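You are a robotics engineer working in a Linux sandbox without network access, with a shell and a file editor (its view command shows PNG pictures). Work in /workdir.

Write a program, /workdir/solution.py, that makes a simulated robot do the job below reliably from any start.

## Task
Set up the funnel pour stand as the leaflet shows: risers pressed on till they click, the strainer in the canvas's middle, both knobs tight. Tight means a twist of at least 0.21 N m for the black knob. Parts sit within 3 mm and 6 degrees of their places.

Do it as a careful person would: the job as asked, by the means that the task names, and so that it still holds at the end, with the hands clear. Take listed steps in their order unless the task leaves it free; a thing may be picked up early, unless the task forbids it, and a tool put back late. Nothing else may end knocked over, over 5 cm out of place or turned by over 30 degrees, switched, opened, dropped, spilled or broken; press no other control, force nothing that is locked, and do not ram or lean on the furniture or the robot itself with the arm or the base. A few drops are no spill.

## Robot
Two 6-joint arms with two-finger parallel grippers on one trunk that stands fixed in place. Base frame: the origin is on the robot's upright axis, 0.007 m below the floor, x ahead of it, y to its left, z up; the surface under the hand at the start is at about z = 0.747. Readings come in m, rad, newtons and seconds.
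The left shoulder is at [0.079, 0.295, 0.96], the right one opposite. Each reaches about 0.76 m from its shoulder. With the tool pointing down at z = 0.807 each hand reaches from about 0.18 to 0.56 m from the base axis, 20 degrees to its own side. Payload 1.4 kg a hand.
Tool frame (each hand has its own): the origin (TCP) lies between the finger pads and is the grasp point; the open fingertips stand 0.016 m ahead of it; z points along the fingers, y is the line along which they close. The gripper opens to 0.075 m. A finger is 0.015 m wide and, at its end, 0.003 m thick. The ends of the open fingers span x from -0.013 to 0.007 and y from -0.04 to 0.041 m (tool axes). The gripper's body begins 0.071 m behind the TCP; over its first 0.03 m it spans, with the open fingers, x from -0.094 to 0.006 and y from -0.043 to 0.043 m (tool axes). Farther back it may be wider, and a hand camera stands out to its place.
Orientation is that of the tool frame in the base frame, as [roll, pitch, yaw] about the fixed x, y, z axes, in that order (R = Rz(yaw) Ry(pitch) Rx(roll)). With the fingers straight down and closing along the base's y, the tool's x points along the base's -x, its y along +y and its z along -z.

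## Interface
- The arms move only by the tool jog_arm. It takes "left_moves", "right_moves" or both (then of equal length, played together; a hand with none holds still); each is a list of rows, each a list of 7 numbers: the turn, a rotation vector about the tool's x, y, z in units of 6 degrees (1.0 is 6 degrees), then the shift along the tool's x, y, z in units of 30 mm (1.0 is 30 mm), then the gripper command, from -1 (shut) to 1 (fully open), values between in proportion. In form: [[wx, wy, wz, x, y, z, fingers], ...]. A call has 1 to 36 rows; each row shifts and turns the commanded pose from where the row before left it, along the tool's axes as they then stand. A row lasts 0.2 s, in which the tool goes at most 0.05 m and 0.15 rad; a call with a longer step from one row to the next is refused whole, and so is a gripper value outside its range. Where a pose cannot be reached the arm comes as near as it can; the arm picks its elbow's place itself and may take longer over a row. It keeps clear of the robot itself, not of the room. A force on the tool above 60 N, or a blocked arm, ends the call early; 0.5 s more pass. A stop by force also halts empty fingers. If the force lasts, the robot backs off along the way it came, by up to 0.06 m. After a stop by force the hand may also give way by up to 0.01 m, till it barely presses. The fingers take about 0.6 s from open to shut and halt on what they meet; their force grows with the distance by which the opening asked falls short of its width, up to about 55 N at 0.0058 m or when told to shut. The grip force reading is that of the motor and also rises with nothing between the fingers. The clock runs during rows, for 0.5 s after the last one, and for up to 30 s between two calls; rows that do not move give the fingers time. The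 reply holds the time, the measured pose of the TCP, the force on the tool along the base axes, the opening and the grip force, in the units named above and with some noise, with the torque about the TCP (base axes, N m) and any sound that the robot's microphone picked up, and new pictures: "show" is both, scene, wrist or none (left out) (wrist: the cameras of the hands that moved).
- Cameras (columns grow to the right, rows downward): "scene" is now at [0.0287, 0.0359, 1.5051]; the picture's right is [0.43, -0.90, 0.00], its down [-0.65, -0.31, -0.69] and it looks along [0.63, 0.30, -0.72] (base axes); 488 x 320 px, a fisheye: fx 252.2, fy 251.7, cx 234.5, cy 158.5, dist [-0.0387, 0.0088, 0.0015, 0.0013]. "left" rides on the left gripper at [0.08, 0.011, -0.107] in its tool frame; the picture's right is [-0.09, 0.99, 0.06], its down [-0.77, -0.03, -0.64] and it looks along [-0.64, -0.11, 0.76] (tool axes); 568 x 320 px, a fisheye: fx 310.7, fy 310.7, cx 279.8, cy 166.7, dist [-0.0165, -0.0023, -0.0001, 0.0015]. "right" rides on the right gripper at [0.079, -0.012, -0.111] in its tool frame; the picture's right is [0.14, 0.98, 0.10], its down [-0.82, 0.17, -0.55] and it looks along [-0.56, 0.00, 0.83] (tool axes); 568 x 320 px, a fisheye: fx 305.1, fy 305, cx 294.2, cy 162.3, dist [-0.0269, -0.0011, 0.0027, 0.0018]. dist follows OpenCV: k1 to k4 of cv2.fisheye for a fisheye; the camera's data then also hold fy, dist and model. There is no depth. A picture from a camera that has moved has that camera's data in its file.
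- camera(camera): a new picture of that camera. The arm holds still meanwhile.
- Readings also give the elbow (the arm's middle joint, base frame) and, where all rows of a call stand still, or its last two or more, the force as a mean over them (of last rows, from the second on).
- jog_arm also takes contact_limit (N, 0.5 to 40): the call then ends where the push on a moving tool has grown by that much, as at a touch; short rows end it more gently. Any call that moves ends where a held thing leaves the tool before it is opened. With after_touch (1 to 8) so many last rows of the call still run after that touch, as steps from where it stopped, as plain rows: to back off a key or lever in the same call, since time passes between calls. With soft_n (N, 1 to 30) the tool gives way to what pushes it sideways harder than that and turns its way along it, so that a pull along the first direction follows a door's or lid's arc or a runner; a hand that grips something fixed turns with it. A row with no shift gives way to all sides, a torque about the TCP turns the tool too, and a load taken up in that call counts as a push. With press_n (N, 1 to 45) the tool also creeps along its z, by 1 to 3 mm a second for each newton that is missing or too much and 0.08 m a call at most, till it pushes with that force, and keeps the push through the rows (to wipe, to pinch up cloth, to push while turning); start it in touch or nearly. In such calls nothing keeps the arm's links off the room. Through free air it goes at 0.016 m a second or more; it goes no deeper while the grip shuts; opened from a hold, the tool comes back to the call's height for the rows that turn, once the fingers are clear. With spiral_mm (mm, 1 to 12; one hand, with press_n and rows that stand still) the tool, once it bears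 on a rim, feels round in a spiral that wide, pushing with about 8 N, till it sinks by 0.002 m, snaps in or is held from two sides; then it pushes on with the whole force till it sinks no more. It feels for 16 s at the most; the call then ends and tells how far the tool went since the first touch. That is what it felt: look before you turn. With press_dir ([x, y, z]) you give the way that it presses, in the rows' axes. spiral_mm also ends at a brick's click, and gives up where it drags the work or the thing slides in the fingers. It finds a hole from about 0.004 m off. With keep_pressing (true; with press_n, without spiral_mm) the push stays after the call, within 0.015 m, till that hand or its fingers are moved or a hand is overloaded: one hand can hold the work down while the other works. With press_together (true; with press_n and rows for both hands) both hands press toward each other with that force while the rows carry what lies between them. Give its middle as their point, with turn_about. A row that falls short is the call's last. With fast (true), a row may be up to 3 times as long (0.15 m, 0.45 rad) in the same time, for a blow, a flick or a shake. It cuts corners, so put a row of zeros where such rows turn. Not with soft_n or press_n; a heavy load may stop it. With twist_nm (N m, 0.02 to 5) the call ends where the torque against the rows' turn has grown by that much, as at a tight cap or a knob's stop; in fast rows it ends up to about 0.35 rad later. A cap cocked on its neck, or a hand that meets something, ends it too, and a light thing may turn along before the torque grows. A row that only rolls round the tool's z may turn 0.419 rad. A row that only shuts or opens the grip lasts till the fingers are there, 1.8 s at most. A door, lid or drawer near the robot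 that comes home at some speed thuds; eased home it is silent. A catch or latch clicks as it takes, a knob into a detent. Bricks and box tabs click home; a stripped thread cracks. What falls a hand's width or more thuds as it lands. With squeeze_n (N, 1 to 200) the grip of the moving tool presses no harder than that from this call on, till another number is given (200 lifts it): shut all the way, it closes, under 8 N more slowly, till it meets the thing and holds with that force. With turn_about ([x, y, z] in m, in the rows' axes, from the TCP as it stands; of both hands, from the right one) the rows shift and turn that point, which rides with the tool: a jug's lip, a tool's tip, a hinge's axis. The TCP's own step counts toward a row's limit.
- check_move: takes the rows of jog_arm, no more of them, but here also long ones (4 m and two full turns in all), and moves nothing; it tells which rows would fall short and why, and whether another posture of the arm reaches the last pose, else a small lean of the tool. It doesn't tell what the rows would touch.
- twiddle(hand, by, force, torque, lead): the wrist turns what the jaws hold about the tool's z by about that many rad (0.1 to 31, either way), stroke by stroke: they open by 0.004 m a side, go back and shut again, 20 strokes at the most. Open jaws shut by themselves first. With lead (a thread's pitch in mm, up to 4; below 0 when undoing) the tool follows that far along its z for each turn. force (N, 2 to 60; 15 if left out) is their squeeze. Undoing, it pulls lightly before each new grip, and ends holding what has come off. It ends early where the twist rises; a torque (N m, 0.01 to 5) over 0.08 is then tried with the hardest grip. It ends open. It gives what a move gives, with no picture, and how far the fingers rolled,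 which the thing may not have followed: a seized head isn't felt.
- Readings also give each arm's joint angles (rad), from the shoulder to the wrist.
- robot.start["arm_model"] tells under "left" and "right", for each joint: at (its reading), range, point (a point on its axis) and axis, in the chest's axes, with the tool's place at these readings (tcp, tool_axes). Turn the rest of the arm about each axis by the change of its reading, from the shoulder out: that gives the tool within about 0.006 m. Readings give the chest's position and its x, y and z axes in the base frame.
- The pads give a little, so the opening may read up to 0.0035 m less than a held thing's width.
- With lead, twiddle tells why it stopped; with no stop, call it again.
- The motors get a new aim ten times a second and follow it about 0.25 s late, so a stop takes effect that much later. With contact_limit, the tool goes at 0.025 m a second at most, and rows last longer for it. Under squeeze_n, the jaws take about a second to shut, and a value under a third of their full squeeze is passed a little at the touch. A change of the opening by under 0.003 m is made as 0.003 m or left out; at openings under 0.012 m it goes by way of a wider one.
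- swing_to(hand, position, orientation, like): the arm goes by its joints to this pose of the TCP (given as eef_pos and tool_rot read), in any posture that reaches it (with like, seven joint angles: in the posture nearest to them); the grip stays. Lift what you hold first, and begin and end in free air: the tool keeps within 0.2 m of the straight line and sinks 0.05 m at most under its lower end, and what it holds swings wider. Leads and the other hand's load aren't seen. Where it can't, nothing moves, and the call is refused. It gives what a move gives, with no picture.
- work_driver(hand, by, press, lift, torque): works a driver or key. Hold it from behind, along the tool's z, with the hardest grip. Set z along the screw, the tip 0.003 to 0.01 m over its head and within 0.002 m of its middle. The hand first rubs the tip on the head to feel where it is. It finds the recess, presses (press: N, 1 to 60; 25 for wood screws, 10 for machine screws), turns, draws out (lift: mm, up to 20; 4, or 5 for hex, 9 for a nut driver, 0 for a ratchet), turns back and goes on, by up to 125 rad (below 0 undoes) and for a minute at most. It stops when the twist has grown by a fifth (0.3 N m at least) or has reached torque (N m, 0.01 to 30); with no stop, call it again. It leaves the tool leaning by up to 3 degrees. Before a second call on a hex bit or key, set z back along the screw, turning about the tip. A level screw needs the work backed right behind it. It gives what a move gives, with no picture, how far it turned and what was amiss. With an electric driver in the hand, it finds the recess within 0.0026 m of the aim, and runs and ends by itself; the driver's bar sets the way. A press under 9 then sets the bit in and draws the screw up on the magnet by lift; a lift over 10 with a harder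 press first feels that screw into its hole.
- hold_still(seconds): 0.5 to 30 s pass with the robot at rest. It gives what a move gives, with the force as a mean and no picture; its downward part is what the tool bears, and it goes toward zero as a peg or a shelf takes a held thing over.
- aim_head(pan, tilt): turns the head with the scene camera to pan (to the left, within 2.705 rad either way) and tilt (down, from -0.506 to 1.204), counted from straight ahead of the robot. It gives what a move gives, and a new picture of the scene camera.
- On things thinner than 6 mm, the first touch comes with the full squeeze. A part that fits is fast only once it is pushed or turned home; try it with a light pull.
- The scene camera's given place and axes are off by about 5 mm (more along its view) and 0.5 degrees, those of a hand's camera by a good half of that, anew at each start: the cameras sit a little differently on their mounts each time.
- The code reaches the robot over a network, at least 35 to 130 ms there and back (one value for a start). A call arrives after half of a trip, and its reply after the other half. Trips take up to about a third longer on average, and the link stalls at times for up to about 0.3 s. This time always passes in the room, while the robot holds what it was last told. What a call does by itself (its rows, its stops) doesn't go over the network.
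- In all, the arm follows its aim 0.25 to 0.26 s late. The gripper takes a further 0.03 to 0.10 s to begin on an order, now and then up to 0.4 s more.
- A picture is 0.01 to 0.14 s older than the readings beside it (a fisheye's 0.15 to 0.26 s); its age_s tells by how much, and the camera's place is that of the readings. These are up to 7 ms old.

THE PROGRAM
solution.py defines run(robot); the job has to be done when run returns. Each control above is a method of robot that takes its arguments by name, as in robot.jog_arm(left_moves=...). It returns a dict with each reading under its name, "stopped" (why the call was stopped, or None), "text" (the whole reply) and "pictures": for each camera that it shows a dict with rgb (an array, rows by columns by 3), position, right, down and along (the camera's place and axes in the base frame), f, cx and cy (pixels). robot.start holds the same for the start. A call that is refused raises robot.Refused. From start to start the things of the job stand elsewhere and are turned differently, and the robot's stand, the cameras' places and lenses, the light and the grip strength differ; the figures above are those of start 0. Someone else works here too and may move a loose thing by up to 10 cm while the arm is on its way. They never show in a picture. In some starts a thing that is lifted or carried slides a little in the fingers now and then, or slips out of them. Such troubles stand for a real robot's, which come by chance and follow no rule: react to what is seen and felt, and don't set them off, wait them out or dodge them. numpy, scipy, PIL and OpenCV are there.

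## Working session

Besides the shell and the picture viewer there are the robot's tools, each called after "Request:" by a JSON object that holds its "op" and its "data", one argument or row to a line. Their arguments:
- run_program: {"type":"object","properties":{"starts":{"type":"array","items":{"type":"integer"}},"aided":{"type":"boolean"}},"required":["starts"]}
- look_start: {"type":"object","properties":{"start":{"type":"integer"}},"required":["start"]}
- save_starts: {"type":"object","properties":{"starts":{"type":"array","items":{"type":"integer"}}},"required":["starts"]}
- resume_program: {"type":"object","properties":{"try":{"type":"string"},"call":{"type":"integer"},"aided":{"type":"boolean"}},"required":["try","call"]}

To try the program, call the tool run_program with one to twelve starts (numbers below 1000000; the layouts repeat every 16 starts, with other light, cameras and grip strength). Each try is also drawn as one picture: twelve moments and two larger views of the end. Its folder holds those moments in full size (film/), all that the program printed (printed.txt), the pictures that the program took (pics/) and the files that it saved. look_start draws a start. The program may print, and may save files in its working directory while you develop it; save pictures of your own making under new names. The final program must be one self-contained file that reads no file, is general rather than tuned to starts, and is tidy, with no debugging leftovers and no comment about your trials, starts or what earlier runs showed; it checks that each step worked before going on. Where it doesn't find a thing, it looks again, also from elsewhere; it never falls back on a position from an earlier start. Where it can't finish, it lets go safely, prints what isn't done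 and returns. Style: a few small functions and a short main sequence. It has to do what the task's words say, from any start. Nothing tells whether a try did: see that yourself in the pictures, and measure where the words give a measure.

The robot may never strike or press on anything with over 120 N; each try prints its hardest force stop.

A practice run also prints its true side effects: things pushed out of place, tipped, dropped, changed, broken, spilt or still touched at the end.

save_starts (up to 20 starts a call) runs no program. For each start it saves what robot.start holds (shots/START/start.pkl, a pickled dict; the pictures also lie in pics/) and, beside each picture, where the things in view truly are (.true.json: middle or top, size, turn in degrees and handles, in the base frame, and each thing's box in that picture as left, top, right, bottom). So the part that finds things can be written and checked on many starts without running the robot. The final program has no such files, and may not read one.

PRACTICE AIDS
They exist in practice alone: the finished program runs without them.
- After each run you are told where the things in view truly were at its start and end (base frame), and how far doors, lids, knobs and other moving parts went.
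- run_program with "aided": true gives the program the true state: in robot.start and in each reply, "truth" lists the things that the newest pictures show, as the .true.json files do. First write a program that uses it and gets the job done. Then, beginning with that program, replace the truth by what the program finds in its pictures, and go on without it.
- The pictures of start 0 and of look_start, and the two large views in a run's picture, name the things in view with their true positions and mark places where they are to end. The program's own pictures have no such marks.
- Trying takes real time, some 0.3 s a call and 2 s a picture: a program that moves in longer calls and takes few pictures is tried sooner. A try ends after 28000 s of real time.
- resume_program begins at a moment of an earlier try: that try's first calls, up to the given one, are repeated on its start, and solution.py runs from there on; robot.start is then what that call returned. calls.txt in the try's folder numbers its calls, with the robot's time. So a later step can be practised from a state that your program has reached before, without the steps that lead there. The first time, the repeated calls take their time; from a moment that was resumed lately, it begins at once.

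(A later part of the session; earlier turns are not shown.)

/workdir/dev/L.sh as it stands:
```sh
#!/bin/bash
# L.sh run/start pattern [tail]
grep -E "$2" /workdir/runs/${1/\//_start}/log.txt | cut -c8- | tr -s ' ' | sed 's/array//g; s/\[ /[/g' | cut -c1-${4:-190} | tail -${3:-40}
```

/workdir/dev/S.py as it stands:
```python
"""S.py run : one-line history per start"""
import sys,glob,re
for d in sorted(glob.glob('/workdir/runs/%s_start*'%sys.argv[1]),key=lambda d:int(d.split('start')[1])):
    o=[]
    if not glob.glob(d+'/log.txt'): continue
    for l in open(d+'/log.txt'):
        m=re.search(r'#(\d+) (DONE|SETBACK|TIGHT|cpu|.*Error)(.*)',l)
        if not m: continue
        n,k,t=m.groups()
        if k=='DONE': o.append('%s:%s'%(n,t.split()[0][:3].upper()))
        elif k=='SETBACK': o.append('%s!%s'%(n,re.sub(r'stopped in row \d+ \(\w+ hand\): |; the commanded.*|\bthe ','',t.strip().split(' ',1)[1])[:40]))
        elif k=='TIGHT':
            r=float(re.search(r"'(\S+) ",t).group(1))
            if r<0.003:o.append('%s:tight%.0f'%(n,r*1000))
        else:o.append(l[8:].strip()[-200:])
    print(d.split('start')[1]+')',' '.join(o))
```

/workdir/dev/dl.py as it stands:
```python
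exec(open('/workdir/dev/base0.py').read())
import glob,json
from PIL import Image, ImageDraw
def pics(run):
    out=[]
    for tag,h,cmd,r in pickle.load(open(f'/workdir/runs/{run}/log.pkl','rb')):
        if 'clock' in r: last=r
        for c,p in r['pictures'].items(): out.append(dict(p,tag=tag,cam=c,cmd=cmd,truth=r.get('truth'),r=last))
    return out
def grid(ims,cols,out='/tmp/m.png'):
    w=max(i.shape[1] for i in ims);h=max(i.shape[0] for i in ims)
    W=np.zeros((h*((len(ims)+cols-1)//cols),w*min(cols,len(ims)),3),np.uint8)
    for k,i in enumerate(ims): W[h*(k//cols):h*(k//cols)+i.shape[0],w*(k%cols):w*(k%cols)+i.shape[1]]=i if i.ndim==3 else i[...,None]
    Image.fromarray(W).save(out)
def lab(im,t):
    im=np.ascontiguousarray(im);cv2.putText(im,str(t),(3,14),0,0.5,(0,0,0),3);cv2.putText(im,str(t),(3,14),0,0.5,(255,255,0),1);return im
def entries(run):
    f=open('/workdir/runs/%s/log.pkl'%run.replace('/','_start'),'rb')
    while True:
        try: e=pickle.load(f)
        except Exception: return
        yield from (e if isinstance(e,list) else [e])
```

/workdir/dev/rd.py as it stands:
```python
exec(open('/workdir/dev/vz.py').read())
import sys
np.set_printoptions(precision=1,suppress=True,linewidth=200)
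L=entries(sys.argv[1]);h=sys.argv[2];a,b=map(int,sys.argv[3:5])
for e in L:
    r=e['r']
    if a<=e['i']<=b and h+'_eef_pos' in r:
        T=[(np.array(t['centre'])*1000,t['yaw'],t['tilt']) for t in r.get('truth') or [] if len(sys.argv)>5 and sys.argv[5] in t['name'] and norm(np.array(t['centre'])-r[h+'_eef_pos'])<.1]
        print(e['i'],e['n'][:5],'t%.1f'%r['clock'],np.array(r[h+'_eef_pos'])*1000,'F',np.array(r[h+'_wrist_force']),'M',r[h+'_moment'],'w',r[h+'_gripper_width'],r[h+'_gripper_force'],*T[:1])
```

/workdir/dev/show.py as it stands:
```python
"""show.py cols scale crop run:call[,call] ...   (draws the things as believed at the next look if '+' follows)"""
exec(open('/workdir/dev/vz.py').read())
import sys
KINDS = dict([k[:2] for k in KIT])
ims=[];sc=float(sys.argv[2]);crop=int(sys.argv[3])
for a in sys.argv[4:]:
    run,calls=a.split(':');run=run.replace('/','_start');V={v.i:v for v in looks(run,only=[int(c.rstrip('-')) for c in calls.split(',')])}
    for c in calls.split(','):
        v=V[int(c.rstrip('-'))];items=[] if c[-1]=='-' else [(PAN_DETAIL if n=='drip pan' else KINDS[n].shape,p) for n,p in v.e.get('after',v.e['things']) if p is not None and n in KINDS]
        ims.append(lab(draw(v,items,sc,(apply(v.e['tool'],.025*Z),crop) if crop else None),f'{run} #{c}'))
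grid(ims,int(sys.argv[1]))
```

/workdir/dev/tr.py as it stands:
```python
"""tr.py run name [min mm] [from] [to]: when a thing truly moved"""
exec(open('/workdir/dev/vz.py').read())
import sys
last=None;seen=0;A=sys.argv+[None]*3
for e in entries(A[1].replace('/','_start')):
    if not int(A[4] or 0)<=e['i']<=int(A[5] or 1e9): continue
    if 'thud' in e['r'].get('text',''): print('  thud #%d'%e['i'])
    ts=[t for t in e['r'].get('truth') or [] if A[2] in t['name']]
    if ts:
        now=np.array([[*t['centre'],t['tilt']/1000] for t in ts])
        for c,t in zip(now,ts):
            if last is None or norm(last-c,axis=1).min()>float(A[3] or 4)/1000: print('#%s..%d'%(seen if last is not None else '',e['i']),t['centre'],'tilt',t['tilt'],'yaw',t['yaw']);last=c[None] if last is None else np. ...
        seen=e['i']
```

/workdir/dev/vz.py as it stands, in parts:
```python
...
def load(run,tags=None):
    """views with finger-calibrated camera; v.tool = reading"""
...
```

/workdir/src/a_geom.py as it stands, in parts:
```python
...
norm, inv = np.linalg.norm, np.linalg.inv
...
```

Request:
{"op": "run_program", "data": {
  "starts": [26,35,38,40,50,55,57,60,62,63,49,59],
  "aided": true
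}}

```text
start 26: the program ran to its end; ended at 3425 s after 1904 calls; force stops 0; side effects: none; picture: runs/058_start26/film.png
truly, at the start (base frame, m): drip pan middle [0.562, 0.045, 0.763], turned -77.0 degrees; primed canvas middle [0.524, 0.308, 0.791], turned 154.0 degrees; pink strainer middle [0.361, -0.388, 0.759], turned 162.0 degrees; square post middle [0.293, 0.295, 0.756], turned 88.0 degrees; square post middle [0.372, 0.342, 0.756], turned 78.0 degrees; oak bridge middle [0.34, 0.035, 0.765], turned 102.0 degrees; purple funnel middle [0.467, -0.296, 0.779], turned 180.0 degrees; white funnel middle [0.479, -0.376, 0.779], turned -49.0 degrees; teal funnel middle [0.704, -0.355, 0.779], turned 154.0 degrees; yellow riser middle [0.67, -0.213, 0.761], turned 55.0 degrees; yellow riser middle [0.351, -0.223, 0.761], turned -176.0 degrees; yellow riser middle [0.458, -0.206, 0.761], turned -100.0 degrees; yellow riser middle [0.412, -0.24, 0.761], turned 44.0 degrees; black knob middle [0.533, -0.382, 0.754], turned -92.0 degrees; black knob middle [0.775, -0.248, 0.754], turned 174.0 degrees; wooden trestle middle [0.328, 0.023, 0.753], turned -93.0 degrees
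truly, at the end (base frame, m): drip pan middle [0.562, 0.045, 0.763], turned -77.0 degrees; primed canvas middle [0.562, 0.045, 0.793], turned 102.0 degrees; pink strainer middle [0.561, 0.046, 0.814], turned 131.0 degrees; square post middle [0.534, 0.167, 0.825], turned -79.0 degrees; square post middle [0.59, -0.077, 0.825], turned 10.0 degrees; oak bridge middle [0.563, 0.045, 0.884], turned 103.0 degrees; purple funnel middle [0.551, 0.099, 0.894], turned -60.0 degrees; white funnel middle [0.563, 0.045, 0.894], turned 87.0 degrees; teal funnel middle [0.577, -0.01, 0.894], turned -144.0 degrees; black knob middle [0.591, -0.077, 0.897], turned 52.0 degrees; black knob middle [0.535, 0.167, 0.897], turned -76.0 degrees; white box lid flap middle [0.332, 0.824, 0.747], turned to 0.0 degrees (shut 90.0, open 0.0)
truly, parts that move: white box lid flap turns from 90 (shut) to 0 (open) degrees: 0 at the start, 0 to 0 on the way, 0 at the end; white box right lid wing turns from 90 (shut) to 0 (open) degrees: 0 at the start, 0 to 0 on the way, 0 at the end
The stand is set up.

start 35: the program ran to its end; ended at 3354 s after 1902 calls; force stops 0; side effects: none; picture: runs/058_start35/film.png
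truly, at the start (base frame, m): drip pan middle [0.42, 0.065, 0.758], turned -91.0 degrees; primed canvas middle [0.39, 0.366, 0.786], turned 74.0 degrees; pink strainer middle [0.333, -0.188, 0.753], turned 27.0 degrees; square post middle [0.276, 0.373, 0.751], turned 85.0 degrees; square post middle [0.326, 0.339, 0.751], turned 93.0 degrees; oak bridge middle [0.27, 0.049, 0.76], turned 90.0 degrees; purple funnel middle [0.353, -0.327, 0.774], turned 63.0 degrees; white funnel middle [0.387, -0.218, 0.755], turned 118.0 degrees; teal funnel middle [0.287, -0.41, 0.774], turned -154.0 degrees; yellow riser middle [0.264, -0.163, 0.756], turned 139.0 degrees; yellow riser middle [0.547, -0.182, 0.756], turned -159.0 degrees; yellow riser middle [0.264, -0.326, 0.756], turned -143.0 degrees; yellow riser middle [0.439, -0.393, 0.756], turned -80.0 degrees; black knob middle [0.238, -0.245, 0.749], turned 111.0 degrees; black knob middle [0.6, -0.343, 0.749], turned 137.0 degrees; wooden rest middle [0.398, 0.365, 0.766], turned -103.0 degrees
truly, at the end (base frame, m): drip pan middle [0.417, 0.065, 0.758], turned -91.0 degrees; primed canvas middle [0.416, 0.066, 0.787], turned -1.0 degrees; pink strainer middle [0.416, 0.066, 0.808], turned -134.0 degrees; square post middle [0.419, 0.19, 0.819], turned -94.0 degrees; square post middle [0.415, -0.061, 0.819], turned 87.0 degrees; oak bridge middle [0.417, 0.064, 0.879], turned 89.0 degrees; purple funnel middle [0.418, 0.121, 0.889], turned 177.0 degrees; white funnel middle [0.418, 0.064, 0.889], turned 62.0 degrees; teal funnel middle [0.417, 0.009, 0.889], turned 112.0 degrees; black knob middle [0.419, 0.19, 0.892], turned 176.0 degrees; black knob middle [0.415, -0.061, 0.892], turned -86.0 degrees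; wooden rest middle [0.398, 0.365, 0.766], turned -104.0 degrees; white box lid flap middle [0.344, 0.86, 0.742], turned to 0.0 degrees (shut 90.0, open 0.0)
truly, parts that move: white box lid flap turns from 90 (shut) to 0 (open) degrees: 0 at the start, 0 to 0 on the way, 0 at the end
The stand is set up.

start 38: the program ran to its end; ended at 3097 s after 1664 calls; force stops 0; side effects: none; picture: runs/058_start38/film.png
truly, at the start (base frame, m): drip pan middle [0.497, 0.251, 0.755], turned -73.0 degrees; primed canvas middle [0.429, 0.474, 0.783], turned 162.0 degrees; pink strainer middle [0.337, 0.159, 0.751], turned 151.0 degrees; square post middle [0.255, 0.431, 0.748], turned 124.0 degrees; square post middle [0.327, 0.46, 0.748], turned 106.0 degrees; oak bridge middle [0.242, 0.217, 0.757], turned 96.0 degrees; purple funnel middle [0.432, -0.133, 0.771], turned 145.0 degrees; white funnel middle [0.303, -0.143, 0.771], turned 90.0 degrees; teal funnel middle [0.319, 0.26, 0.771], turned -114.0 degrees; yellow riser middle [0.499, -0.251, 0.753], turned -39.0 degrees; yellow riser middle [0.269, 0.014, 0.753], turned -21.0 degrees; yellow riser middle [0.345, -0.058, 0.753], turned 179.0 degrees; yellow riser middle [0.645, -0.116, 0.753], turned 125.0 degrees; black knob middle [0.346, -0.214, 0.746], turned 57.0 degrees; black knob middle [0.627, -0.218, 0.746], turned 22.0 degrees; wooden trestle middle [0.23, 0.219, 0.745], turned -82.0 degrees
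truly, at the end (base frame, m): drip pan middle [0.499, 0.25, 0.755], turned -73.0 degrees; primed canvas middle [0.499, 0.249, 0.785], turned 107.0 degrees; pink strainer middle [0.5, 0.249, 0.806], turned 137.0 degrees; square post middle [0.463, 0.369, 0.817], turned -75.0 degrees; square post middle [0.537, 0.131, 0.817], turned 15.0 degrees; oak bridge middle [0.501, 0.25, 0.877], turned -73.0 degrees; purple funnel middle [0.485, 0.304, 0.887], turned 134.0 degrees; white funnel middle [0.502, 0.25, 0.887], turned 148.0 degrees; teal funnel middle [0.519, 0.196, 0.887], turned -48.0 degrees; black knob middle [0.537, 0.131, 0.89], turned -148.0 degrees; black knob middle [0.464, 0.369, 0.89], turned 65.0 degrees; wooden rest middle [0.421, 0.477, 0.763], turned -87.0 degrees; wooden trestle middle [0.23, 0.219, 0.745], turned -82.0 degrees
The stand is set up.

start 40: the program ran to its end; ended at 3213 s after 1849 calls; force stops 0; side effects: none; picture: runs/058_start40/film.png
truly, at the start (base frame, m): drip pan middle [0.538, -0.104, 0.761], turned -88.0 degrees; primed canvas middle [0.577, 0.169, 0.789], turned 61.0 degrees; pink strainer middle [0.262, -0.434, 0.757], turned -8.0 degrees; square post middle [0.345, 0.198, 0.754], turned 72.0 degrees; square post middle [0.454, 0.172, 0.754], turned 44.0 degrees; oak bridge middle [0.36, -0.025, 0.763], turned 90.0 degrees; purple funnel middle [0.635, -0.41, 0.777], turned -163.0 degrees; white funnel middle [0.329, -0.442, 0.777], turned -25.0 degrees; teal funnel middle [0.433, -0.563, 0.777], turned 68.0 degrees; yellow riser middle [0.463, -0.305, 0.759], turned -171.0 degrees; yellow riser middle [0.317, -0.326, 0.759], turned -103.0 degrees; yellow riser middle [0.297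, -0.228, 0.759], turned -160.0 degrees; yellow riser middle [0.38, -0.499, 0.759], turned -92.0 degrees; black knob middle [0.267, -0.532, 0.752], turned -85.0 degrees; black knob middle [0.615, -0.476, 0.752], turned -141.0 degrees; wooden trestle middle [0.367, -0.044, 0.751], turned -88.0 degrees
truly, at the end (base frame, m): drip pan middle [0.538, -0.104, 0.761], turned -88.0 degrees; primed canvas middle [0.538, -0.103, 0.791], turned 92.0 degrees; pink strainer middle [0.538, -0.104, 0.812], turned 24.0 degrees; square post middle [0.542, -0.229, 0.823], turned 89.0 degrees; square post middle [0.534, 0.021, 0.823], turned -91.0 degrees; oak bridge middle [0.538, -0.103, 0.882], turned 92.0 degrees; purple funnel middle [0.536, -0.046, 0.892], turned -131.0 degrees; white funnel middle [0.537, -0.102, 0.892], turned -164.0 degrees; teal funnel middle [0.54, -0.159, 0.892], turned -173.0 degrees; yellow riser middle [0.581, -0.145, 0.772], turned -58.0 degrees; yellow riser middle [0.497, -0.147, 0.772], turned 58.0 degrees; black knob middle [0.542, -0.229, 0.895], turned 157.0 degrees; black knob middle [0.534, 0.021, 0.895], turned -58.0 degrees; white box right lid wing middle [0.422, 0.805, 0.745], turned to 0.0 degrees (shut 90.0, open 0.0)
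truly, parts that move: white box right lid wing turns from 90 (shut) to 0 (open) degrees: 0 at the start, 0 to 0 on the way, 0 at the end; white box lid flap turns from 90 (shut) to 0 (open) degrees: 0 at the start, 0 to 0 on the way, 0 at the end
The stand is set up.

start 50: the program ran to its end; ended at 4047 s after 2297 calls; force stops 0; side effects: none; picture: runs/058_start50/film.png
truly, at the start (base frame, m): drip pan middle [0.591, 0.04, 0.766], turned 88.0 degrees; primed canvas middle [0.595, 0.316, 0.794], turned 83.0 degrees; pink strainer middle [0.535, -0.452, 0.762], turned 41.0 degrees; square post middle [0.399, 0.198, 0.759], turned 81.0 degrees; square post middle [0.538, 0.314, 0.759], turned 81.0 degrees; oak bridge middle [0.416, -0.071, 0.768], turned 76.0 degrees; purple funnel middle [0.41, -0.302, 0.782], turned 19.0 degrees; white funnel middle [0.723, -0.312, 0.782], turned -8.0 degrees; teal funnel middle [0.341, -0.282, 0.782], turned -96.0 degrees; yellow riser middle [0.504, -0.305, 0.764], turned 62.0 degrees; yellow riser middle [0.7, -0.214, 0.764], turned -128.0 degrees; yellow riser middle [0.499, -0.378, 0.764], turned -177.0 degrees; yellow riser middle [0.405, -0.43, 0.764], turned -156.0 degrees; black knob middle [0.518, -0.212, 0.757], turned -149.0 degrees; black knob middle [0.325, -0.182, 0.757], turned -24.0 degrees; wooden trestle middle [0.43, -0.064, 0.756], turned -96.0 degrees
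truly, at the end (base frame, m): drip pan middle [0.547, 0.042, 0.766], turned 93.0 degrees; primed canvas middle [0.547, 0.042, 0.796], turned 93.0 degrees; pink strainer middle [0.547, 0.043, 0.817], turned 34.0 degrees; square post middle [0.553, -0.083, 0.828], turned 90.0 degrees; square post middle [0.541, 0.167, 0.828], turned -89.0 degrees; oak bridge middle [0.547, 0.042, 0.887], turned 93.0 degrees; purple funnel middle [0.542, -0.014, 0.82], turned 97.0 degrees; white funnel middle [0.723, -0.312, 0.782], turned -8.0 degrees; teal funnel middle [0.341, -0.282, 0.782], turned -96.0 degrees; yellow riser middle [0.587, 0.085, 0.777], turned -112.0 degrees; black knob middle [0.541, 0.167, 0.9], turned 11.0 degrees; black knob middle [0.553, -0.083, 0.9], turned 118.0 degrees
Not finished: the purple funnel isn't in its place. Not in place: purple funnel, teal funnel, white funnel.

start 55: the program ran to its end; ended at 3868 s after 2186 calls; force stops 0; side effects: none; picture: runs/058_start55/film.png
truly, at the start (base frame, m): drip pan middle [0.558, -0.061, 0.757], turned -79.0 degrees; primed canvas middle [0.666, 0.205, 0.785], turned 89.0 degrees; pink strainer middle [0.35, -0.337, 0.753], turned -108.0 degrees; square post middle [0.418, 0.196, 0.75], turned 93.0 degrees; square post middle [0.531, 0.243, 0.75], turned 71.0 degrees; oak bridge middle [0.373, -0.093, 0.759], turned 96.0 degrees; purple funnel middle [0.516, -0.508, 0.773], turned -156.0 degrees; white funnel middle [0.726, -0.514, 0.773], turned 167.0 degrees; teal funnel middle [0.513, -0.421, 0.773], turned 135.0 degrees; yellow riser middle [0.485, -0.35, 0.755], turned 63.0 degrees; yellow riser middle [0.418, -0.521, 0.755], turned -104.0 degrees; yellow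 riser middle [0.69, -0.257, 0.755], turned 108.0 degrees; yellow riser middle [0.44, -0.25, 0.755], turned -90.0 degrees; black knob middle [0.762, -0.432, 0.748], turned -148.0 degrees; black knob middle [0.426, -0.336, 0.748], turned -18.0 degrees; wooden trestle middle [0.365, -0.104, 0.747], turned -95.0 degrees
truly, at the end (base frame, m): drip pan middle [0.558, -0.061, 0.757], turned -79.0 degrees; primed canvas middle [0.558, -0.061, 0.787], turned 101.0 degrees; pink strainer middle [0.558, -0.06, 0.808], turned 151.0 degrees; square post middle [0.581, -0.183, 0.819], turned 8.0 degrees; square post middle [0.535, 0.062, 0.819], turned 8.0 degrees; oak bridge middle [0.557, -0.06, 0.878], turned 101.0 degrees; purple funnel middle [0.547, -0.005, 0.888], turned 159.0 degrees; white funnel middle [0.557, -0.059, 0.888], turned -110.0 degrees; teal funnel middle [0.568, -0.114, 0.888], turned -50.0 degrees; black knob middle [0.535, 0.062, 0.891], turned -6.0 degrees; black knob middle [0.581, -0.183, 0.891], turned 56.0 degrees
The stand is set up.

start 57: the program ran to its end; ended at 3683 s after 2054 calls; force stops 0; side effects: none; picture: runs/058_start57/film.png
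truly, at the start (base frame, m): drip pan middle [0.556, 0.032, 0.762], turned -74.0 degrees; primed canvas middle [0.593, 0.34, 0.79], turned -156.0 degrees; pink strainer middle [0.401, -0.441, 0.758], turned -81.0 degrees; square post middle [0.463, 0.3, 0.755], turned 87.0 degrees; square post middle [0.395, 0.299, 0.755], turned 106.0 degrees; oak bridge middle [0.347, 0.065, 0.764], turned 103.0 degrees; purple funnel middle [0.358, -0.301, 0.778], turned -23.0 degrees; white funnel middle [0.509, -0.437, 0.778], turned 74.0 degrees; teal funnel middle [0.362, -0.221, 0.778], turned -125.0 degrees; yellow riser middle [0.35, -0.408, 0.76], turned -69.0 degrees; yellow riser middle [0.675, -0.198, 0.76], turned -55.0 degrees; yellow riser middle [0.512, -0.226, 0.76], turned -175.0 degrees; yellow riser middle [0.434, -0.305, 0.76], turned -136.0 degrees; black knob middle [0.682, -0.4, 0.753], turned 32.0 degrees; black knob middle [0.392, -0.132, 0.753], turned -111.0 degrees; funnel stand middle [0.61, -0.257, 0.763], turned -76.0 degrees
truly, at the end (base frame, m): drip pan middle [0.556, 0.032, 0.762], turned -74.0 degrees; primed canvas middle [0.555, 0.032, 0.792], turned -166.0 degrees; pink strainer middle [0.556, 0.031, 0.813], turned -73.0 degrees; square post middle [0.522, 0.153, 0.824], turned -77.0 degrees; square post middle [0.589, -0.088, 0.824], turned 13.0 degrees; oak bridge middle [0.556, 0.033, 0.883], turned 105.0 degrees; purple funnel middle [0.542, 0.086, 0.893], turned 133.0 degrees; white funnel middle [0.556, 0.033, 0.893], turned 74.0 degrees; teal funnel middle [0.571, -0.021, 0.893], turned -12.0 degrees; black knob middle [0.522, 0.153, 0.896], turned 177.0 degrees; black knob middle [0.59, -0.088, 0.896], turned 25.0 degrees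; white box lid flap middle [0.359, 0.829, 0.746], turned to 0.0 degrees (shut 90.0, open 0.0)
truly, parts that move: white box lid flap turns from 90 (shut) to 0 (open) degrees: 0 at the start, 0 to 0 on the way, 0 at the end
The stand is set up.

start 60: the program ran to its end; ended at 3488 s after 1943 calls; force stops 0; side effects: none; picture: runs/058_start60/film.png
truly, at the start (base frame, m): drip pan middle [0.555, -0.07, 0.765], turned -90.0 degrees; primed canvas middle [0.568, 0.187, 0.793], turned 110.0 degrees; pink strainer middle [0.723, -0.341, 0.76], turned -39.0 degrees; square post middle [0.401, 0.225, 0.758], turned 85.0 degrees; square post middle [0.463, 0.251, 0.758], turned 97.0 degrees; oak bridge middle [0.389, -0.007, 0.767], turned -98.0 degrees; purple funnel middle [0.498, -0.511, 0.781], turned 8.0 degrees; white funnel middle [0.307, -0.472, 0.781], turned 80.0 degrees; teal funnel middle [0.308, -0.154, 0.781], turned 167.0 degrees; yellow riser middle [0.311, -0.222, 0.763], turned -10.0 degrees; yellow riser middle [0.378, -0.285, 0.763], turned -85.0 degrees; yellow riser middle [0.474, -0.365, 0.763], turned -48.0 degrees; yellow riser middle [0.64, -0.519, 0.763], turned -57.0 degrees; black knob middle [0.466, -0.281, 0.756], turned -63.0 degrees; black knob middle [0.311, -0.371, 0.756], turned 144.0 degrees; wooden trestle middle [0.407, -0.005, 0.755], turned -86.0 degrees
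truly, at the end (base frame, m): drip pan middle [0.561, -0.066, 0.765], turned -92.0 degrees; primed canvas middle [0.559, -0.066, 0.795], turned 88.0 degrees; pink strainer middle [0.56, -0.067, 0.816], turned 89.0 degrees; square post middle [0.555, -0.191, 0.827], turned 86.0 degrees; square post middle [0.566, 0.059, 0.827], turned -95.0 degrees; oak bridge middle [0.561, -0.067, 0.886], turned -93.0 degrees; purple funnel middle [0.562, -0.011, 0.896], turned -74.0 degrees; white funnel middle [0.561, -0.066, 0.896], turned 125.0 degrees; teal funnel middle [0.559, -0.122, 0.896], turned -19.0 degrees; black knob middle [0.566, 0.059, 0.899], turned -8.0 degrees; black knob middle [0.555, -0.191, 0.899], turned 1.0 degrees
The stand is set up.

start 62: the program ran to its end; ended at 2597 s after 1429 calls; force stops 0; side effects: none; picture: runs/058_start62/film.png
truly, at the start (base frame, m): drip pan middle [0.458, 0.031, 0.751], turned 76.0 degrees; primed canvas middle [0.51, 0.323, 0.779], turned 79.0 degrees; pink strainer middle [0.395, -0.275, 0.746], turned -174.0 degrees; square post middle [0.284, 0.239, 0.744], turned 70.0 degrees; square post middle [0.392, 0.333, 0.744], turned 83.0 degrees; oak bridge middle [0.281, -0.003, 0.753], turned 99.0 degrees; purple funnel middle [0.636, -0.226, 0.767], turned 1.0 degrees; white funnel middle [0.523, -0.379, 0.767], turned -164.0 degrees; teal funnel middle [0.383, -0.184, 0.767], turned -177.0 degrees; yellow riser middle [0.237, -0.297, 0.749], turned -103.0 degrees; yellow riser middle [0.267, -0.408, 0.749], turned -25.0 degrees; yellow riser middle [0.213, -0.203, 0.749], turned 113.0 degrees; yellow riser middle [0.348, -0.378, 0.749], turned -20.0 degrees; black knob middle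 [0.213, -0.345, 0.742], turned 131.0 degrees; black knob middle [0.585, -0.33, 0.742], turned -145.0 degrees; wooden trestle middle [0.274, -0.018, 0.741], turned -83.0 degrees
truly, at the end (base frame, m): drip pan middle [0.458, 0.031, 0.751], turned 76.0 degrees; primed canvas middle [0.458, 0.03, 0.78], turned -14.0 degrees; pink strainer middle [0.458, 0.029, 0.801], turned -159.0 degrees; square post middle [0.428, -0.091, 0.812], turned -15.0 degrees; square post middle [0.488, 0.153, 0.812], turned -106.0 degrees; oak bridge middle [0.459, 0.03, 0.872], turned 76.0 degrees; purple funnel middle [0.446, -0.023, 0.882], turned 84.0 degrees; white funnel middle [0.46, 0.031, 0.882], turned -59.0 degrees; teal funnel middle [0.473, 0.085, 0.882], turned 76.0 degrees; black knob middle [0.489, 0.153, 0.885], turned 84.0 degrees; black knob middle [0.429, -0.091, 0.885], turned -5.0 degrees
The stand is set up.

start 63: the program ran to its end; ended at 3231 s after 1751 calls; force stops 0; side effects: none; picture: runs/058_start63/film.png
truly, at the start (base frame, m): drip pan middle [0.47, 0.082, 0.76], turned -97.0 degrees; primed canvas middle [0.441, 0.348, 0.788], turned -98.0 degrees; pink strainer middle [0.633, -0.049, 0.756], turned -64.0 degrees; square post middle [0.259, 0.31, 0.753], turned 86.0 degrees; square post middle [0.305, 0.296, 0.753], turned 95.0 degrees; oak bridge middle [0.296, 0.061, 0.762], turned 83.0 degrees; purple funnel middle [0.607, -0.219, 0.776], turned -94.0 degrees; white funnel middle [0.498, -0.13, 0.776], turned -71.0 degrees; teal funnel middle [0.555, -0.403, 0.776], turned -118.0 degrees; yellow riser middle [0.433, -0.154, 0.758], turned -157.0 degrees; yellow riser middle [0.27, -0.382, 0.758], turned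 -130.0 degrees; yellow riser middle [0.645, -0.334, 0.758], turned 93.0 degrees; yellow riser middle [0.442, -0.335, 0.758], turned -156.0 degrees; black knob middle [0.355, -0.256, 0.751], turned -59.0 degrees; black knob middle [0.36, -0.327, 0.751], turned -3.0 degrees; wooden trestle middle [0.282, 0.061, 0.75], turned -90.0 degrees
truly, at the end (base frame, m): drip pan middle [0.47, 0.082, 0.76], turned -97.0 degrees; primed canvas middle [0.47, 0.082, 0.79], turned 172.0 degrees; pink strainer middle [0.47, 0.082, 0.811], turned -69.0 degrees; square post middle [0.454, -0.042, 0.822], turned -100.0 degrees; square post middle [0.486, 0.206, 0.822], turned -100.0 degrees; oak bridge middle [0.47, 0.081, 0.881], turned 83.0 degrees; purple funnel middle [0.478, 0.138, 0.891], turned -65.0 degrees; white funnel middle [0.47, 0.082, 0.891], turned -63.0 degrees; teal funnel middle [0.464, 0.027, 0.891], turned -76.0 degrees; black knob middle [0.455, -0.042, 0.894], turned 158.0 degrees; black knob middle [0.487, 0.206, 0.894], turned -28.0 degrees; wooden rest middle [0.441, 0.334, 0.768], turned -39.0 degrees; white box lid flap middle [0.314, 0.832, 0.744], turned to 0.0 degrees (shut 90.0, open 0.0)
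truly, parts that move: white box lid flap turns from 90 (shut) to 0 (open) degrees: 0 at the start, 0 to 0 on the way, 0 at the end
The stand is set up.

start 49: the program ran to its end; ended at 3410 s after 1905 calls; force stops 0; side effects: none; picture: runs/058_start49/film.png
truly, at the start (base frame, m): drip pan middle [0.449, -0.011, 0.755], turned -84.0 degrees; primed canvas middle [0.558, 0.295, 0.783], turned -59.0 degrees; pink strainer middle [0.336, -0.405, 0.75], turned -5.0 degrees; square post middle [0.231, 0.208, 0.748], turned 91.0 degrees; square post middle [0.433, 0.294, 0.748], turned 85.0 degrees; oak bridge middle [0.292, 0.024, 0.757], turned 94.0 degrees; purple funnel middle [0.457, -0.293, 0.771], turned 121.0 degrees; white funnel middle [0.362, -0.317, 0.771], turned -126.0 degrees; teal funnel middle [0.279, -0.271, 0.771], turned -99.0 degrees; yellow riser middle [0.674, -0.313, 0.753], turned 117.0 degrees; yellow riser middle [0.378, -0.241, 0.753], turned 19.0 degrees; yellow riser middle [0.615, -0.202, 0.753], turned 173.0 degrees; yellow riser middle [0.321, -0.166, 0.753], turned -106.0 degrees; black knob middle [0.279, -0.438, 0.746], turned -90.0 degrees; black knob middle [0.468, -0.424, 0.746], turned -11.0 degrees; wooden trestle middle [0.292, 0.024, 0.745], turned -86.0 degrees
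truly, at the end (base frame, m): drip pan middle [0.449, -0.011, 0.755], turned -84.0 degrees; primed canvas middle [0.45, -0.011, 0.785], turned -83.0 degrees; pink strainer middle [0.45, -0.011, 0.806], turned -165.0 degrees; square post middle [0.436, 0.113, 0.817], turned -86.0 degrees; square post middle [0.463, -0.135, 0.817], turned 94.0 degrees; oak bridge middle [0.451, -0.01, 0.876], turned 96.0 degrees; purple funnel middle [0.445, 0.046, 0.886], turned -7.0 degrees; white funnel middle [0.452, -0.011, 0.886], turned -67.0 degrees; teal funnel middle [0.457, -0.065, 0.886], turned 117.0 degrees; black knob middle [0.463, -0.135, 0.889], turned -20.0 degrees; black knob middle [0.436, 0.113, 0.889], turned 50.0 degrees; white box lid flap middle [0.331, 0.804, 0.739], turned to 0.0 degrees (shut 90.0, open 0.0)
truly, parts that move: white box lid flap turns from 90 (shut) to 0 (open) degrees: 0 at the start, 0 to 0 on the way, 0 at the end; white box right lid wing turns from 90 (shut) to 0 (open) degrees: 0 at the start, 0 to 0 on the way, 0 at the end
The stand is set up.

start 59: the program ran to its end; ended at 3019 s after 1661 calls; force stops 0; side effects: none; picture: runs/058_start59/film.png
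truly, at the start (base frame, m): drip pan middle [0.4, 0.108, 0.748], turned -87.0 degrees; primed canvas middle [0.421, 0.383, 0.776], turned -73.0 degrees; pink strainer middle [0.608, -0.076, 0.744], turned 9.0 degrees; square post middle [0.27, 0.455, 0.741], turned 95.0 degrees; square post middle [0.339, 0.372, 0.741], turned 67.0 degrees; oak bridge middle [0.249, 0.152, 0.75], turned 96.0 degrees; purple funnel middle [0.684, -0.239, 0.764], turned 61.0 degrees; white funnel middle [0.597, -0.271, 0.764], turned 69.0 degrees; teal funnel middle [0.391, -0.309, 0.764], turned 156.0 degrees; yellow riser middle [0.227, -0.249, 0.746], turned 167.0 degrees; yellow riser middle [0.355, -0.214, 0.746], turned -54.0 degrees; yellow riser middle [0.3, -0.267, 0.746], turned -93.0 degrees; yellow riser middle [0.578, -0.14, 0.746], turned 125.0 degrees; black knob middle [0.375, -0.123, 0.739], turned 169.0 degrees; black knob middle [0.265, -0.145, 0.739], turned -38.0 degrees; wooden trestle middle [0.25, 0.158, 0.738], turned -85.0 degrees
truly, at the end (base frame, m): drip pan middle [0.4, 0.108, 0.748], turned -87.0 degrees; primed canvas middle [0.4, 0.108, 0.778], turned -86.0 degrees; pink strainer middle [0.4, 0.109, 0.799], turned -20.0 degrees; square post middle [0.407, -0.016, 0.81], turned 91.0 degrees; square post middle [0.395, 0.233, 0.81], turned -89.0 degrees; oak bridge middle [0.403, 0.108, 0.869], turned 93.0 degrees; purple funnel middle [0.401, 0.164, 0.879], turned 126.0 degrees; white funnel middle [0.403, 0.108, 0.879], turned 144.0 degrees; teal funnel middle [0.406, 0.053, 0.879], turned -19.0 degrees; black knob middle [0.396, 0.233, 0.882], turned -53.0 degrees; black knob middle [0.408, -0.016, 0.882], turned -14.0 degrees; wooden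 rest middle [0.417, 0.39, 0.756], turned -75.0 degrees
The stand is set up.
```

```bash
cd /workdir; cp -r src /tmp/src_bak8; python3 dev/S.py 058 | cut -c1-700; python3 dev/tr.py 058/50 "drip pan" 5; python3 dev/tr.py 058/50 "purple" 12 | head -12
```

```text
26) 199:RIS 364:RIS 444:RIS 571:RIS 617:CAN 680:STR 797:POS 862:POS 976:BRI 1111:KNO 1427:KNO 1793:PUR 1848:WHI 1902:TEA 1904 cpu 279 MB 209
35) 280:RIS 364:RIS 552:RIS 668:RIS 715:tight-9 719:CAN 766:STR 831:POS 940:POS 1066:BRI 1173:KNO 1547:KNO 1740!funnel purple funnel doesn't get over it 1781:PUR 1846:WHI 1900:TEA 1902 cpu 268 MB 194
38) 217:RIS 344:RIS 426:RIS 579:RIS 626:CAN 668:STR 787:POS 884:POS 962:BRI 1101:KNO 1333:KNO 1560:PUR 1611:WHI 1662:TEA 1664 cpu 305 MB 198
40) 181:RIS 336:RIS 477:RIS 549!riser isn't where it was seen 624:RIS 677:CAN 735:STR 760!held thing left tool 869:POS 978:POS 1054:BRI 1137:KNO 1503:KNO 1735:PUR 1788:WHI 1847:TEA 1849 cpu 242 MB 196
49) 223:RIS 324:RIS 472:RIS 637:RIS 765:CAN 806:STR 932:POS 957!held thing left tool 987!held thing left tool 1064:POS 1212:BRI 1275:KNO 1629:KNO 1796:PUR 1850:WHI 1903:TEA 1905 cpu 278 MB 236
50) 237:RIS 362:RIS 471:RIS 603:RIS 646!canvas doesn't leave fingers 692:CAN 749:STR 825:POS 861:tight2 946:POS 1064:BRI 1156:KNO 1437:KNO 2292!funnel purple funnel isn't to be found 2297 cpu 303 MB 241
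55) 227:RIS 381:RIS 482:RIS 612:RIS 699:CAN 749:STR 854:POS 949:POS 1010:BRI 1105:KNO 1558:KNO 1922:PUR 2129:WHI 2184:TEA 2186 cpu 304 MB 228
57) 233:RIS 423:RIS 571:RIS 580!riser isn't where it was seen 594!riser isn't where it was seen 739:RIS 790:CAN 882:STR 986:POS 1052:POS 1134:BRI 1239:KNO 1525:KNO 1934:PUR 1996:WHI 2052:TEA 2054 cpu 312 MB 196
59) 123!riser isn't where it was seen 219:RIS 345:RIS 466:RIS 558:RIS 605:CAN 666:STR 809:POS 875:POS 935:BRI 1007:KNO 1340:KNO 1547:PUR 1606:WHI 1659:TEA 1661 cpu 267 MB 194
60) 266:RIS 409:RIS 451!riser isn't where it was seen 531:RIS 676:RIS 725:CAN 794:STR 855:POS 974:POS 1031:BRI 1136:KNO 1396:KNO 1802:PUR 1836:tight1 1890:WHI 1941:TEA 1943 cpu 251 MB 193
62) 173:RIS 262:RIS 372:RIS 515:RIS 556:CAN 641:STR 701:POS 795:POS 856:BRI 959:KNO 1142:KNO 1318:PUR 1376:WHI 1427:TEA 1429 cpu 255 MB 195
63) 121!riser isn't where it was seen 198:RIS 301:RIS 416:RIS 561:RIS 605:CAN 628!fingers missed strainer 706:STR 832:POS 941:POS 1058:BRI 1162:KNO 1408:KNO 1615:PUR 1677:WHI 1749:TEA 1751 cpu 245 MB 198
#..1 [0.591, 0.04, 0.766] tilt 0 yaw 88.0
#643..644 [0.563, 0.042, 0.766] tilt 0 yaw 92.0
#682..683 [0.547, 0.042, 0.766] tilt 0 yaw 93.0
#..1 [0.41, -0.302, 0.782] tilt 0 yaw 19.0
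#1741..1742 [0.41, -0.3, 0.823] tilt 1 yaw 20.0
#1743..1744 [0.544, -0.005, 0.963] tilt 1 yaw 75.0
#1749..1750 [0.549, -0.014, 0.943] tilt 1 yaw 74.0
#1760..1761 [0.55, -0.013, 0.93] tilt 1 yaw 74.0
#1763..1764 [0.548, -0.014, 0.913] tilt 3 yaw 74.0
#1768..1769 [0.55, -0.013, 0.898] tilt 0 yaw 74.0
#2018..2019 [0.547, -0.016, 0.956] tilt 1 yaw 115.0
#2078..2079 [0.4, -0.377, 0.808] tilt 66 yaw -23.0
#2081..2082 [0.401, -0.378, 0.779] tilt 66 yaw -23.0
#2084..2085 [0.398, -0.376, 0.767] tilt 66 yaw -23.0
#2139..2140 [0.55, -0.01, 0.908] tilt 13 yaw 78.0
```

```bash
cd /workdir && dev/L.sh 058/50 "check purple|tapped|SETBACK" 26 170; python3 dev/show.py 2 1.5 0 058/50:$(grep "check purple" runs/058_start50/log.txt | head -1 | awk '{print substr($2,2)}'),$(grep "check purple" runs/058_start50/log.txt | head -1 | awk '{print substr($2,2)}')-
```

```text
#319 tapped [0. 0. 0.] [-0.4 -0.8 9.2 11.8 8. -2. ] TRUE [-42.5 -43.5 19.5] tilt 2 yaw 117 ERR [0.2 0.5 -1.8]
#332 tapped [0. 0. 0.] [0.1 0.4 -0.7 22.6 2.1 -1.9] TRUE [-42.6 -41.5 9.5] tilt 1 yaw 117 ERR [0.7 -0.6 -1.7]
#444 tapped [0. 0. 0.] [0.2 0.2 -0.8 12.6 -10.9 -0.1] TRUE [41.6 41.5 9.5] tilt 1 yaw 156 ERR [0.4 0.5 -1.8]
#577 tapped [0. 0. 0.] [-0.6 -0.5 0.4 7.5 -8.6 -3.7] TRUE [-42.5 41.5 9.5] tilt 1 yaw 104 ERR [-0.3 -0.1 -0.6]
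#646 SETBACK canvas the canvas doesn't leave the fingers
#986 tapped [0. 0. 0.] [0.1 -1.3 -2.1 -5.1 -4. 1.3] TRUE [0.9 -2. 144. ] tilt 4 yaw 0 ERR [-0. 0.6 -2.2]
#1041 tapped [0. 0. 0.] [1.4 -0.4 -2.3 -6.2 -3.3 1.9] TRUE [2.9 -1.2 144. ] tilt 4 yaw 0 ERR [-0.8 0.6 -2.2]
#1774 tapped [0. 0. 0.] [1.8 0. 1.8 8.1 -2. 0.3] TRUE [-55.1 -0.1 115. ] tilt 0 yaw -19 ERR [0.8 -0.1 2.8]
#1782 check purple funnel 0.409 0.532 6.742 [1.5 0.7 -3.7 5.1 20.6 112.5] TRUE [-55.1 -0.1 115. ] tilt 0 yaw -19 ERR [1. -5.1 -3.9]
#1825 tapped [0. 0. 0.] [-0.3 -1.4 3.7 3.2 -0.8 -1.5] TRUE [-56.1 -1.1 116. ] tilt 0 yaw -6 ERR [-0.2 -0.5 3.7]
#1833 check purple funnel 0.390 0.522 7.189 [1.5 0.3 -3.4 -3.7 19.2 -155.6] TRUE [-56.1 -1.1 115. ] tilt 0 yaw -6 ERR [-3.6 -3.5 -4.1]
#1874 tapped [0. 0. 0.] [1.3 -1.4 2.7 11.2 6.4 1.2] TRUE [-55.2 -2.1 116. ] tilt 1 yaw -4 ERR [0.7 0.3 2.7]
#1882 check purple funnel 0.395 0.524 6.035 [1.9 0.9 -4.1 10.4 21.3 -52.4] TRUE [-55.2 -2.1 115. ] tilt 1 yaw -5 ERR [1.1 -3.5 -5.1]
#1934 tapped [0. 0. 0.] [0.4 2.1 0.9 62.5 -15.1 -1.6] TRUE [-55.2 -3.1 116. ] tilt 3 yaw 1 ERR [-0.9 3.1 0.8]
#1942 check purple funnel 0.387 0.490 6.529 [0.8 1.2 -2.7 -3.7 20. -153.8] TRUE [-55.1 -1.1 115. ] tilt 0 yaw 3 ERR [0.3 0.4 0.6]
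#1997 tapped [0. 0. 0.] [-1.5 0.9 1.9 15.6 -22.8 3.2] TRUE [-57.1 -0. 116. ] tilt 1 yaw 18 ERR [-1.2 0.4 1.9]
#2005 check purple funnel 0.367 0.484 6.351 [0.6 0.6 -3.1 -1.2 19.7 -160.9] TRUE [-56.1 -0.1 115. ] tilt 0 yaw 18 ERR [-3.8 -5.2 -1.7]
#2054 tapped [0. 0. 0.] [0.9 1.3 2.2 3.7 1.7 9.5] TRUE [-55.1 -1.1 116. ] tilt 0 yaw 21 ERR [0.1 2.3 2.2]
#2062 check purple funnel 0.384 0.524 6.549 [1.6 1.4 -3.3 7.2 19.8 -121.5] TRUE [-55.1 -1.1 115. ] tilt 0 yaw 21 ERR [0.9 -4.2 -3.8]
#2136 tapped [0. 0. 0.] [16.6 30.1 14.6 667.1 -368.2 -27.4] TRUE [-55.2 -3.1 116. ] tilt 3 yaw -17 ERR [4.5 13.4 5.5]
#2175 tapped [0. 0. 0.] [12.5 21.4 25.9 212.5 -54.8 -17.5] TRUE [-50. 1.6 135. ] tilt 19 yaw -17 ERR [4.6 12.9 6.1]
#2202 tapped [3.7 2.1 0. ] [-6.1 -20.4 3.1 -52.8 53.6 -20.8] TRUE [-61.2 -21.8 119. ] tilt 14 yaw -18 ERR [0.9 3.1 0. ]
#2210 check purple funnel 0.065 0.221 18.130 [-6.4 -16.6 -0.7 3.7 1.6 4.7] TRUE [-55.7 7.9 38. ] tilt 70 yaw 4 ERR [2.5 -4.8 77.7]
#2213 check purple funnel 0.066 0.156 24.406 [-20. 12.2 -0.6 -2.5 -13.8 -3.8] TRUE [-55.7 7.9 38. ] tilt 70 yaw 4 ERR [1.4 -6.8 76.8]
#2216 check purple funnel 0.065 0.159 24.376 [-20. 12.3 -0.8 -2.3 -12.5 -4.4] TRUE [-55.7 7.9 38. ] tilt 70 yaw 4 ERR [1.5 -6.6 77.2]
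#2292 SETBACK purple funnel the purple funnel isn't to be found
```

View /tmp/m.png

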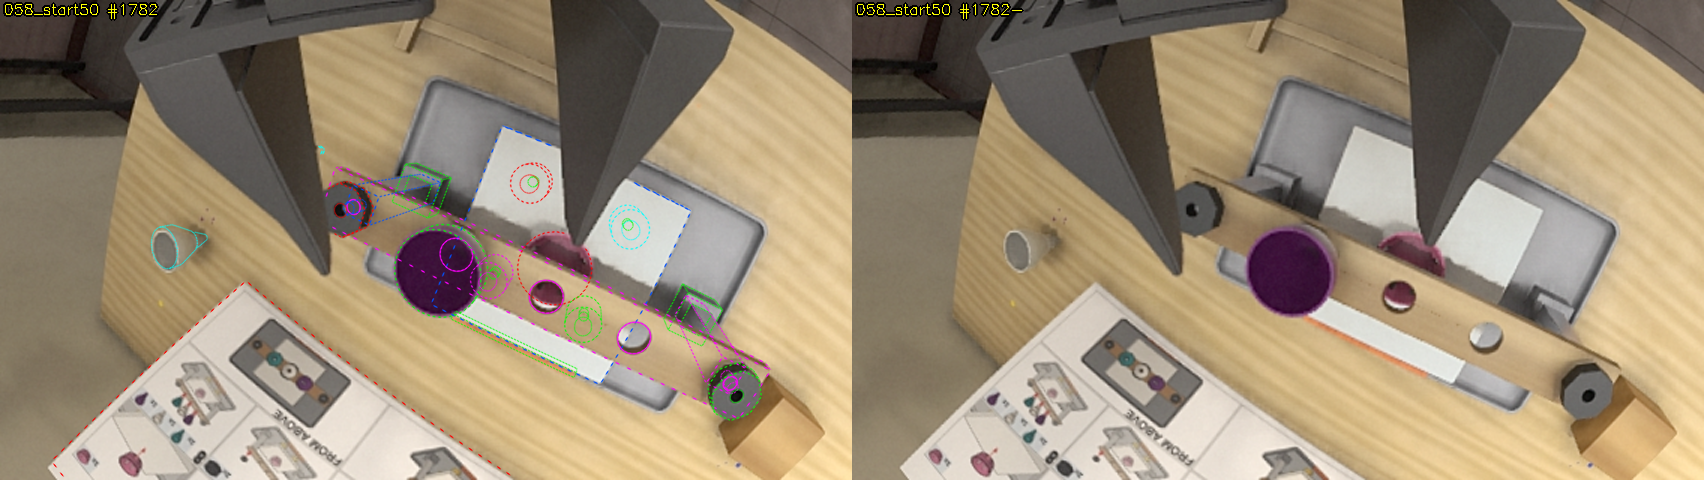

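```bash
cd /workdir && python3 dev/rd.py 058_start50 left 634 647 canvas | cut -c1-170;  python3 dev/rd.py 058_start50 left 676 687 canvas | cut -c1-170; for d in runs/05[78]_start*; do echo "$d $(grep -c hooked $d/log.txt) $(grep hooked $d/log.txt | tail -1 | sed 's/.*\] \[/[/')"; done | cut -c6- | tr -s ' ' | tr '\n' ';'
```

```text
634 jog_a t1203.8 [543.3  52.6 866.2] F [-3.7  2.8  3.2] M [-0.06, 0.14, -0.01] w 0.0164 27.8 (array([605.,  39., 825.]), 89.0, 29)
635 jog_a t1205.2 [543.1  51.8 865.9] F [-3.9  1.9  3.3] M [0.03, 0.07, 0.09] w 0.0164 27.3 (array([604.,  37., 825.]), 88.0, 29)
636 jog_a t1206.2 [543.6  52.4 867. ] F [-1.2  0.2 -1.3] M [0.04, 0.05, 0.03] w 0.0169 6.6 (array([604.,  36., 825.]), 88.0, 29)
637 jog_a t1208.7 [538.1  53.4 860. ] F [ 1.6 -0.1  3.9] M [0.13, 0.11, -0.07] w 0.0169 6.4 (array([601.,  39., 821.]), 88.0, 27)
638 jog_a t1211.3 [534.   52.5 855. ] F [4.4 0.6 4.1] M [0.07, -0.12, -0.15] w 0.0169 6.9 (array([600.,  39., 820.]), 89.0, 24)
639 jog_a t1214.7 [525.7  52.  846. ] F [6.4 0.8 3.8] M [0.09, -0.23, -0.12] w 0.0181 6.3 (array([595.,  40., 816.]), 89.0, 19)
640 jog_a t1218.3 [535.1  50.8 843.9] F [-5.9  2.   4.9] M [-0.01, -0.4, 0.17] w 0.0181 6.5 (array([603.,  37., 813.]), 91.0, 20)
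641 jog_a t1221.3 [540.8  48.4 841.4] F [-5.7  3.4  6. ] M [0.02, -0.38, 0.2] w 0.0181 7.1 (array([609.,  36., 809.]), 92.0, 21)
642 jog_a t1224.2 [542.7  45.2 839.8] F [-5.4  3.6  5.8] M [0.03, -0.37, 0.17] w 0.0182 6.4 (array([613.,  36., 808.]), 93.0, 20)
643 jog_a t1226.8 [543.1  46.9 838.3] F [-5.2  2.4  7.2] M [0.08, -0.36, 0.27] w 0.0183 7.7 (array([613.,  36., 807.]), 93.0, 20)
644 jog_a t1231.0 [495.1  54.8 847.6] F [ 9.2 -2.4 -4.7] M [0.07, -0.05, -0.05] w 0.0182 5.7 (array([567.,  45., 816.]), 92.0, 19)
645 jog_a t1233.2 [486.2  52.5 838.9] F [4.6 0.  1.6] M [-0.08, -0.35, 0.07] w 0.0202 7.6 (array([561.,  44., 813.]), 92.0, 15)
646 jog_a t1234.8 [489.9  54.1 846.3] F [ 0.6  1.8 -0.5] M [0.1, -0.04, -0.05] w 0.0181 26.0 (array([563.,  43., 814.]), 92.0, 18)
647 swing t1235.5 [490.   54.1 846.4] F [-0.5  1.  -0.7] M [0.12, -0.05, -0.04] w 0.0181 25.7 (array([563.,  43., 814.]), 92.0, 18)
676 jog_a t1290.1 [497.9  53.1 863. ] F [1.8 0.5 4.1] M [0.14, 0.11, -0.1] w 0.0168 6.1 (array([570.,  43., 820.]), 93.0, 28)
677 jog_a t1292.7 [491.6  51.7 856.4] F [2.3 1.4 4.4] M [0.2, -0.11, -0.12] w 0.0169 7.4 (array([567.,  43., 819.]), 94.0, 24)
678 jog_a t1296.6 [481.9  50.8 843.1] F [ 4.2 -0.2  4.5] M [0.08, -0.26, 0.02] w 0.019 6.7 (array([562.,  42., 814.]), 93.0, 17)
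679 jog_a t1299.8 [488.7  49.8 836.9] F [-3.7  2.7  4.9] M [0.02, -0.36, 0.12] w 0.0202 7.1 (array([568.,  40., 808.]), 94.0, 15)
680 jog_a t1302.2 [492.2  48.  835.3] F [-5.2  2.1  5.4] M [-0.05, -0.3, 0.27] w 0.02 6.2 (array([572.,  40., 806.]), 95.0, 15)
681 jog_a t1304.2 [489.4  45.  831.1] F [-0.9  1.   4.5] M [-0.06, -0.28, 0.15] w 0.0207 6.2 (array([572.,  40., 805.]), 96.0, 12)
682 jog_a t1307.4 [489.3  44.3 833.8] F [ 4.3 -0.9 -4. ] M [-0.18, -0.2, 0.18] w 0.0207 6.3 (array([572.,  39., 805.]), 96.0, 13)
683 jog_a t1310.7 [441.8  51.5 830.5] F [-0.2 -0.2  2.2] M [0.04, 0.02, -0.03] w 0.0 44.0
684 swing t1311.4 [442.3  52.2 830.4] F [0.7 0.2 0.8] M [0.02, 0.0, 0.01] w 0.0 44.2
685 jog_a t1312.4 [442.5  52.7 830.3] F [ 0.7 -0.4 -0.3] M [0.02, 0.04, 0.0] w 0.0 44.1
686 jog_a t1313.6 [442.9  52.8 830.6] F [ 0.2  0.  -2. ] M [0.0, -0.05, -0.02] w 0.014 0.0
687 jog_a t1315.3 [408.3  50.  848.5] F [ 4.3 -1.3 -6.9] M [-0.06, -0.03, -0.13] w 0.014 0.1
057_start2 8 [-4. 1.];057_start26 7 [0. 0.];057_start28 4 [0. 0.];057_start35 8 [0. 7.];057_start37 3 [2. 1.];057_start38 4 [ 1. -1.];057_start4 16 [-2. 1.];057_start40 4 [0. 0.];057_start41 4 [0. 0.];057_start48 4 [0. 0.];057_start50 27 [-7. -1.];057_start55 9 [0. 0.];058_start26 6 [0. 0.];058_start35 4 [-3. -1.];058_start38 3 [ 1. -1.];058_start40 7 [0. 0.];058_start49 14 [0. 0.];058_start50 17 [-11. 0.];058_start55 8 [0. 0.];058_start57 4 [0. 0.];058_start59 4 [0. 0.];058_start60 4 [0. 0.];058_start62 4 [0. 0.];058_start63 4 [0. 0.];
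```

```bash
cd /workdir && ls runs/058_start50 | grep -v snap; cat > /tmp/t.py <<'E'
exec(open('/workdir/dev/vz.py').read())
for d in sorted(glob.glob('/workdir/runs/0[3-5]*_start*')):
    S=sorted(glob.glob(d+'/snap*.pkl'),key=lambda f:int(f.split('snap')[1][:-4]))
    P=[pickle.load(open(f,'rb')).get('P') for f in S]
    P=[p for p in P if p is not None]
    if len(P)>1 and norm(P[-1][:2,3]-P[0][:2,3])>.03: print(d[14:],(P[-1][:2,3]-P[0][:2,3])*1000)
E
python3 /tmp/t.py; df -h /workdir | tail -1
```

```text
calls.txt
film
film.png
log.pkl
log.txt
pics
printed.txt
solution.py
047_start14 [-54. -71.]
047_start4 [-35.  14.]
052_start12 [-810. -850.]
052_start2 [-296.6199 -112.0334]
055_start4 [-116.7717  155.8285]
056_start28 [-38.5401 -42.2836]
057_start50 [-69.  -2.]
058_start50 [-44.   2.]
/dev/vda        252G   18G   64G  23% /
```

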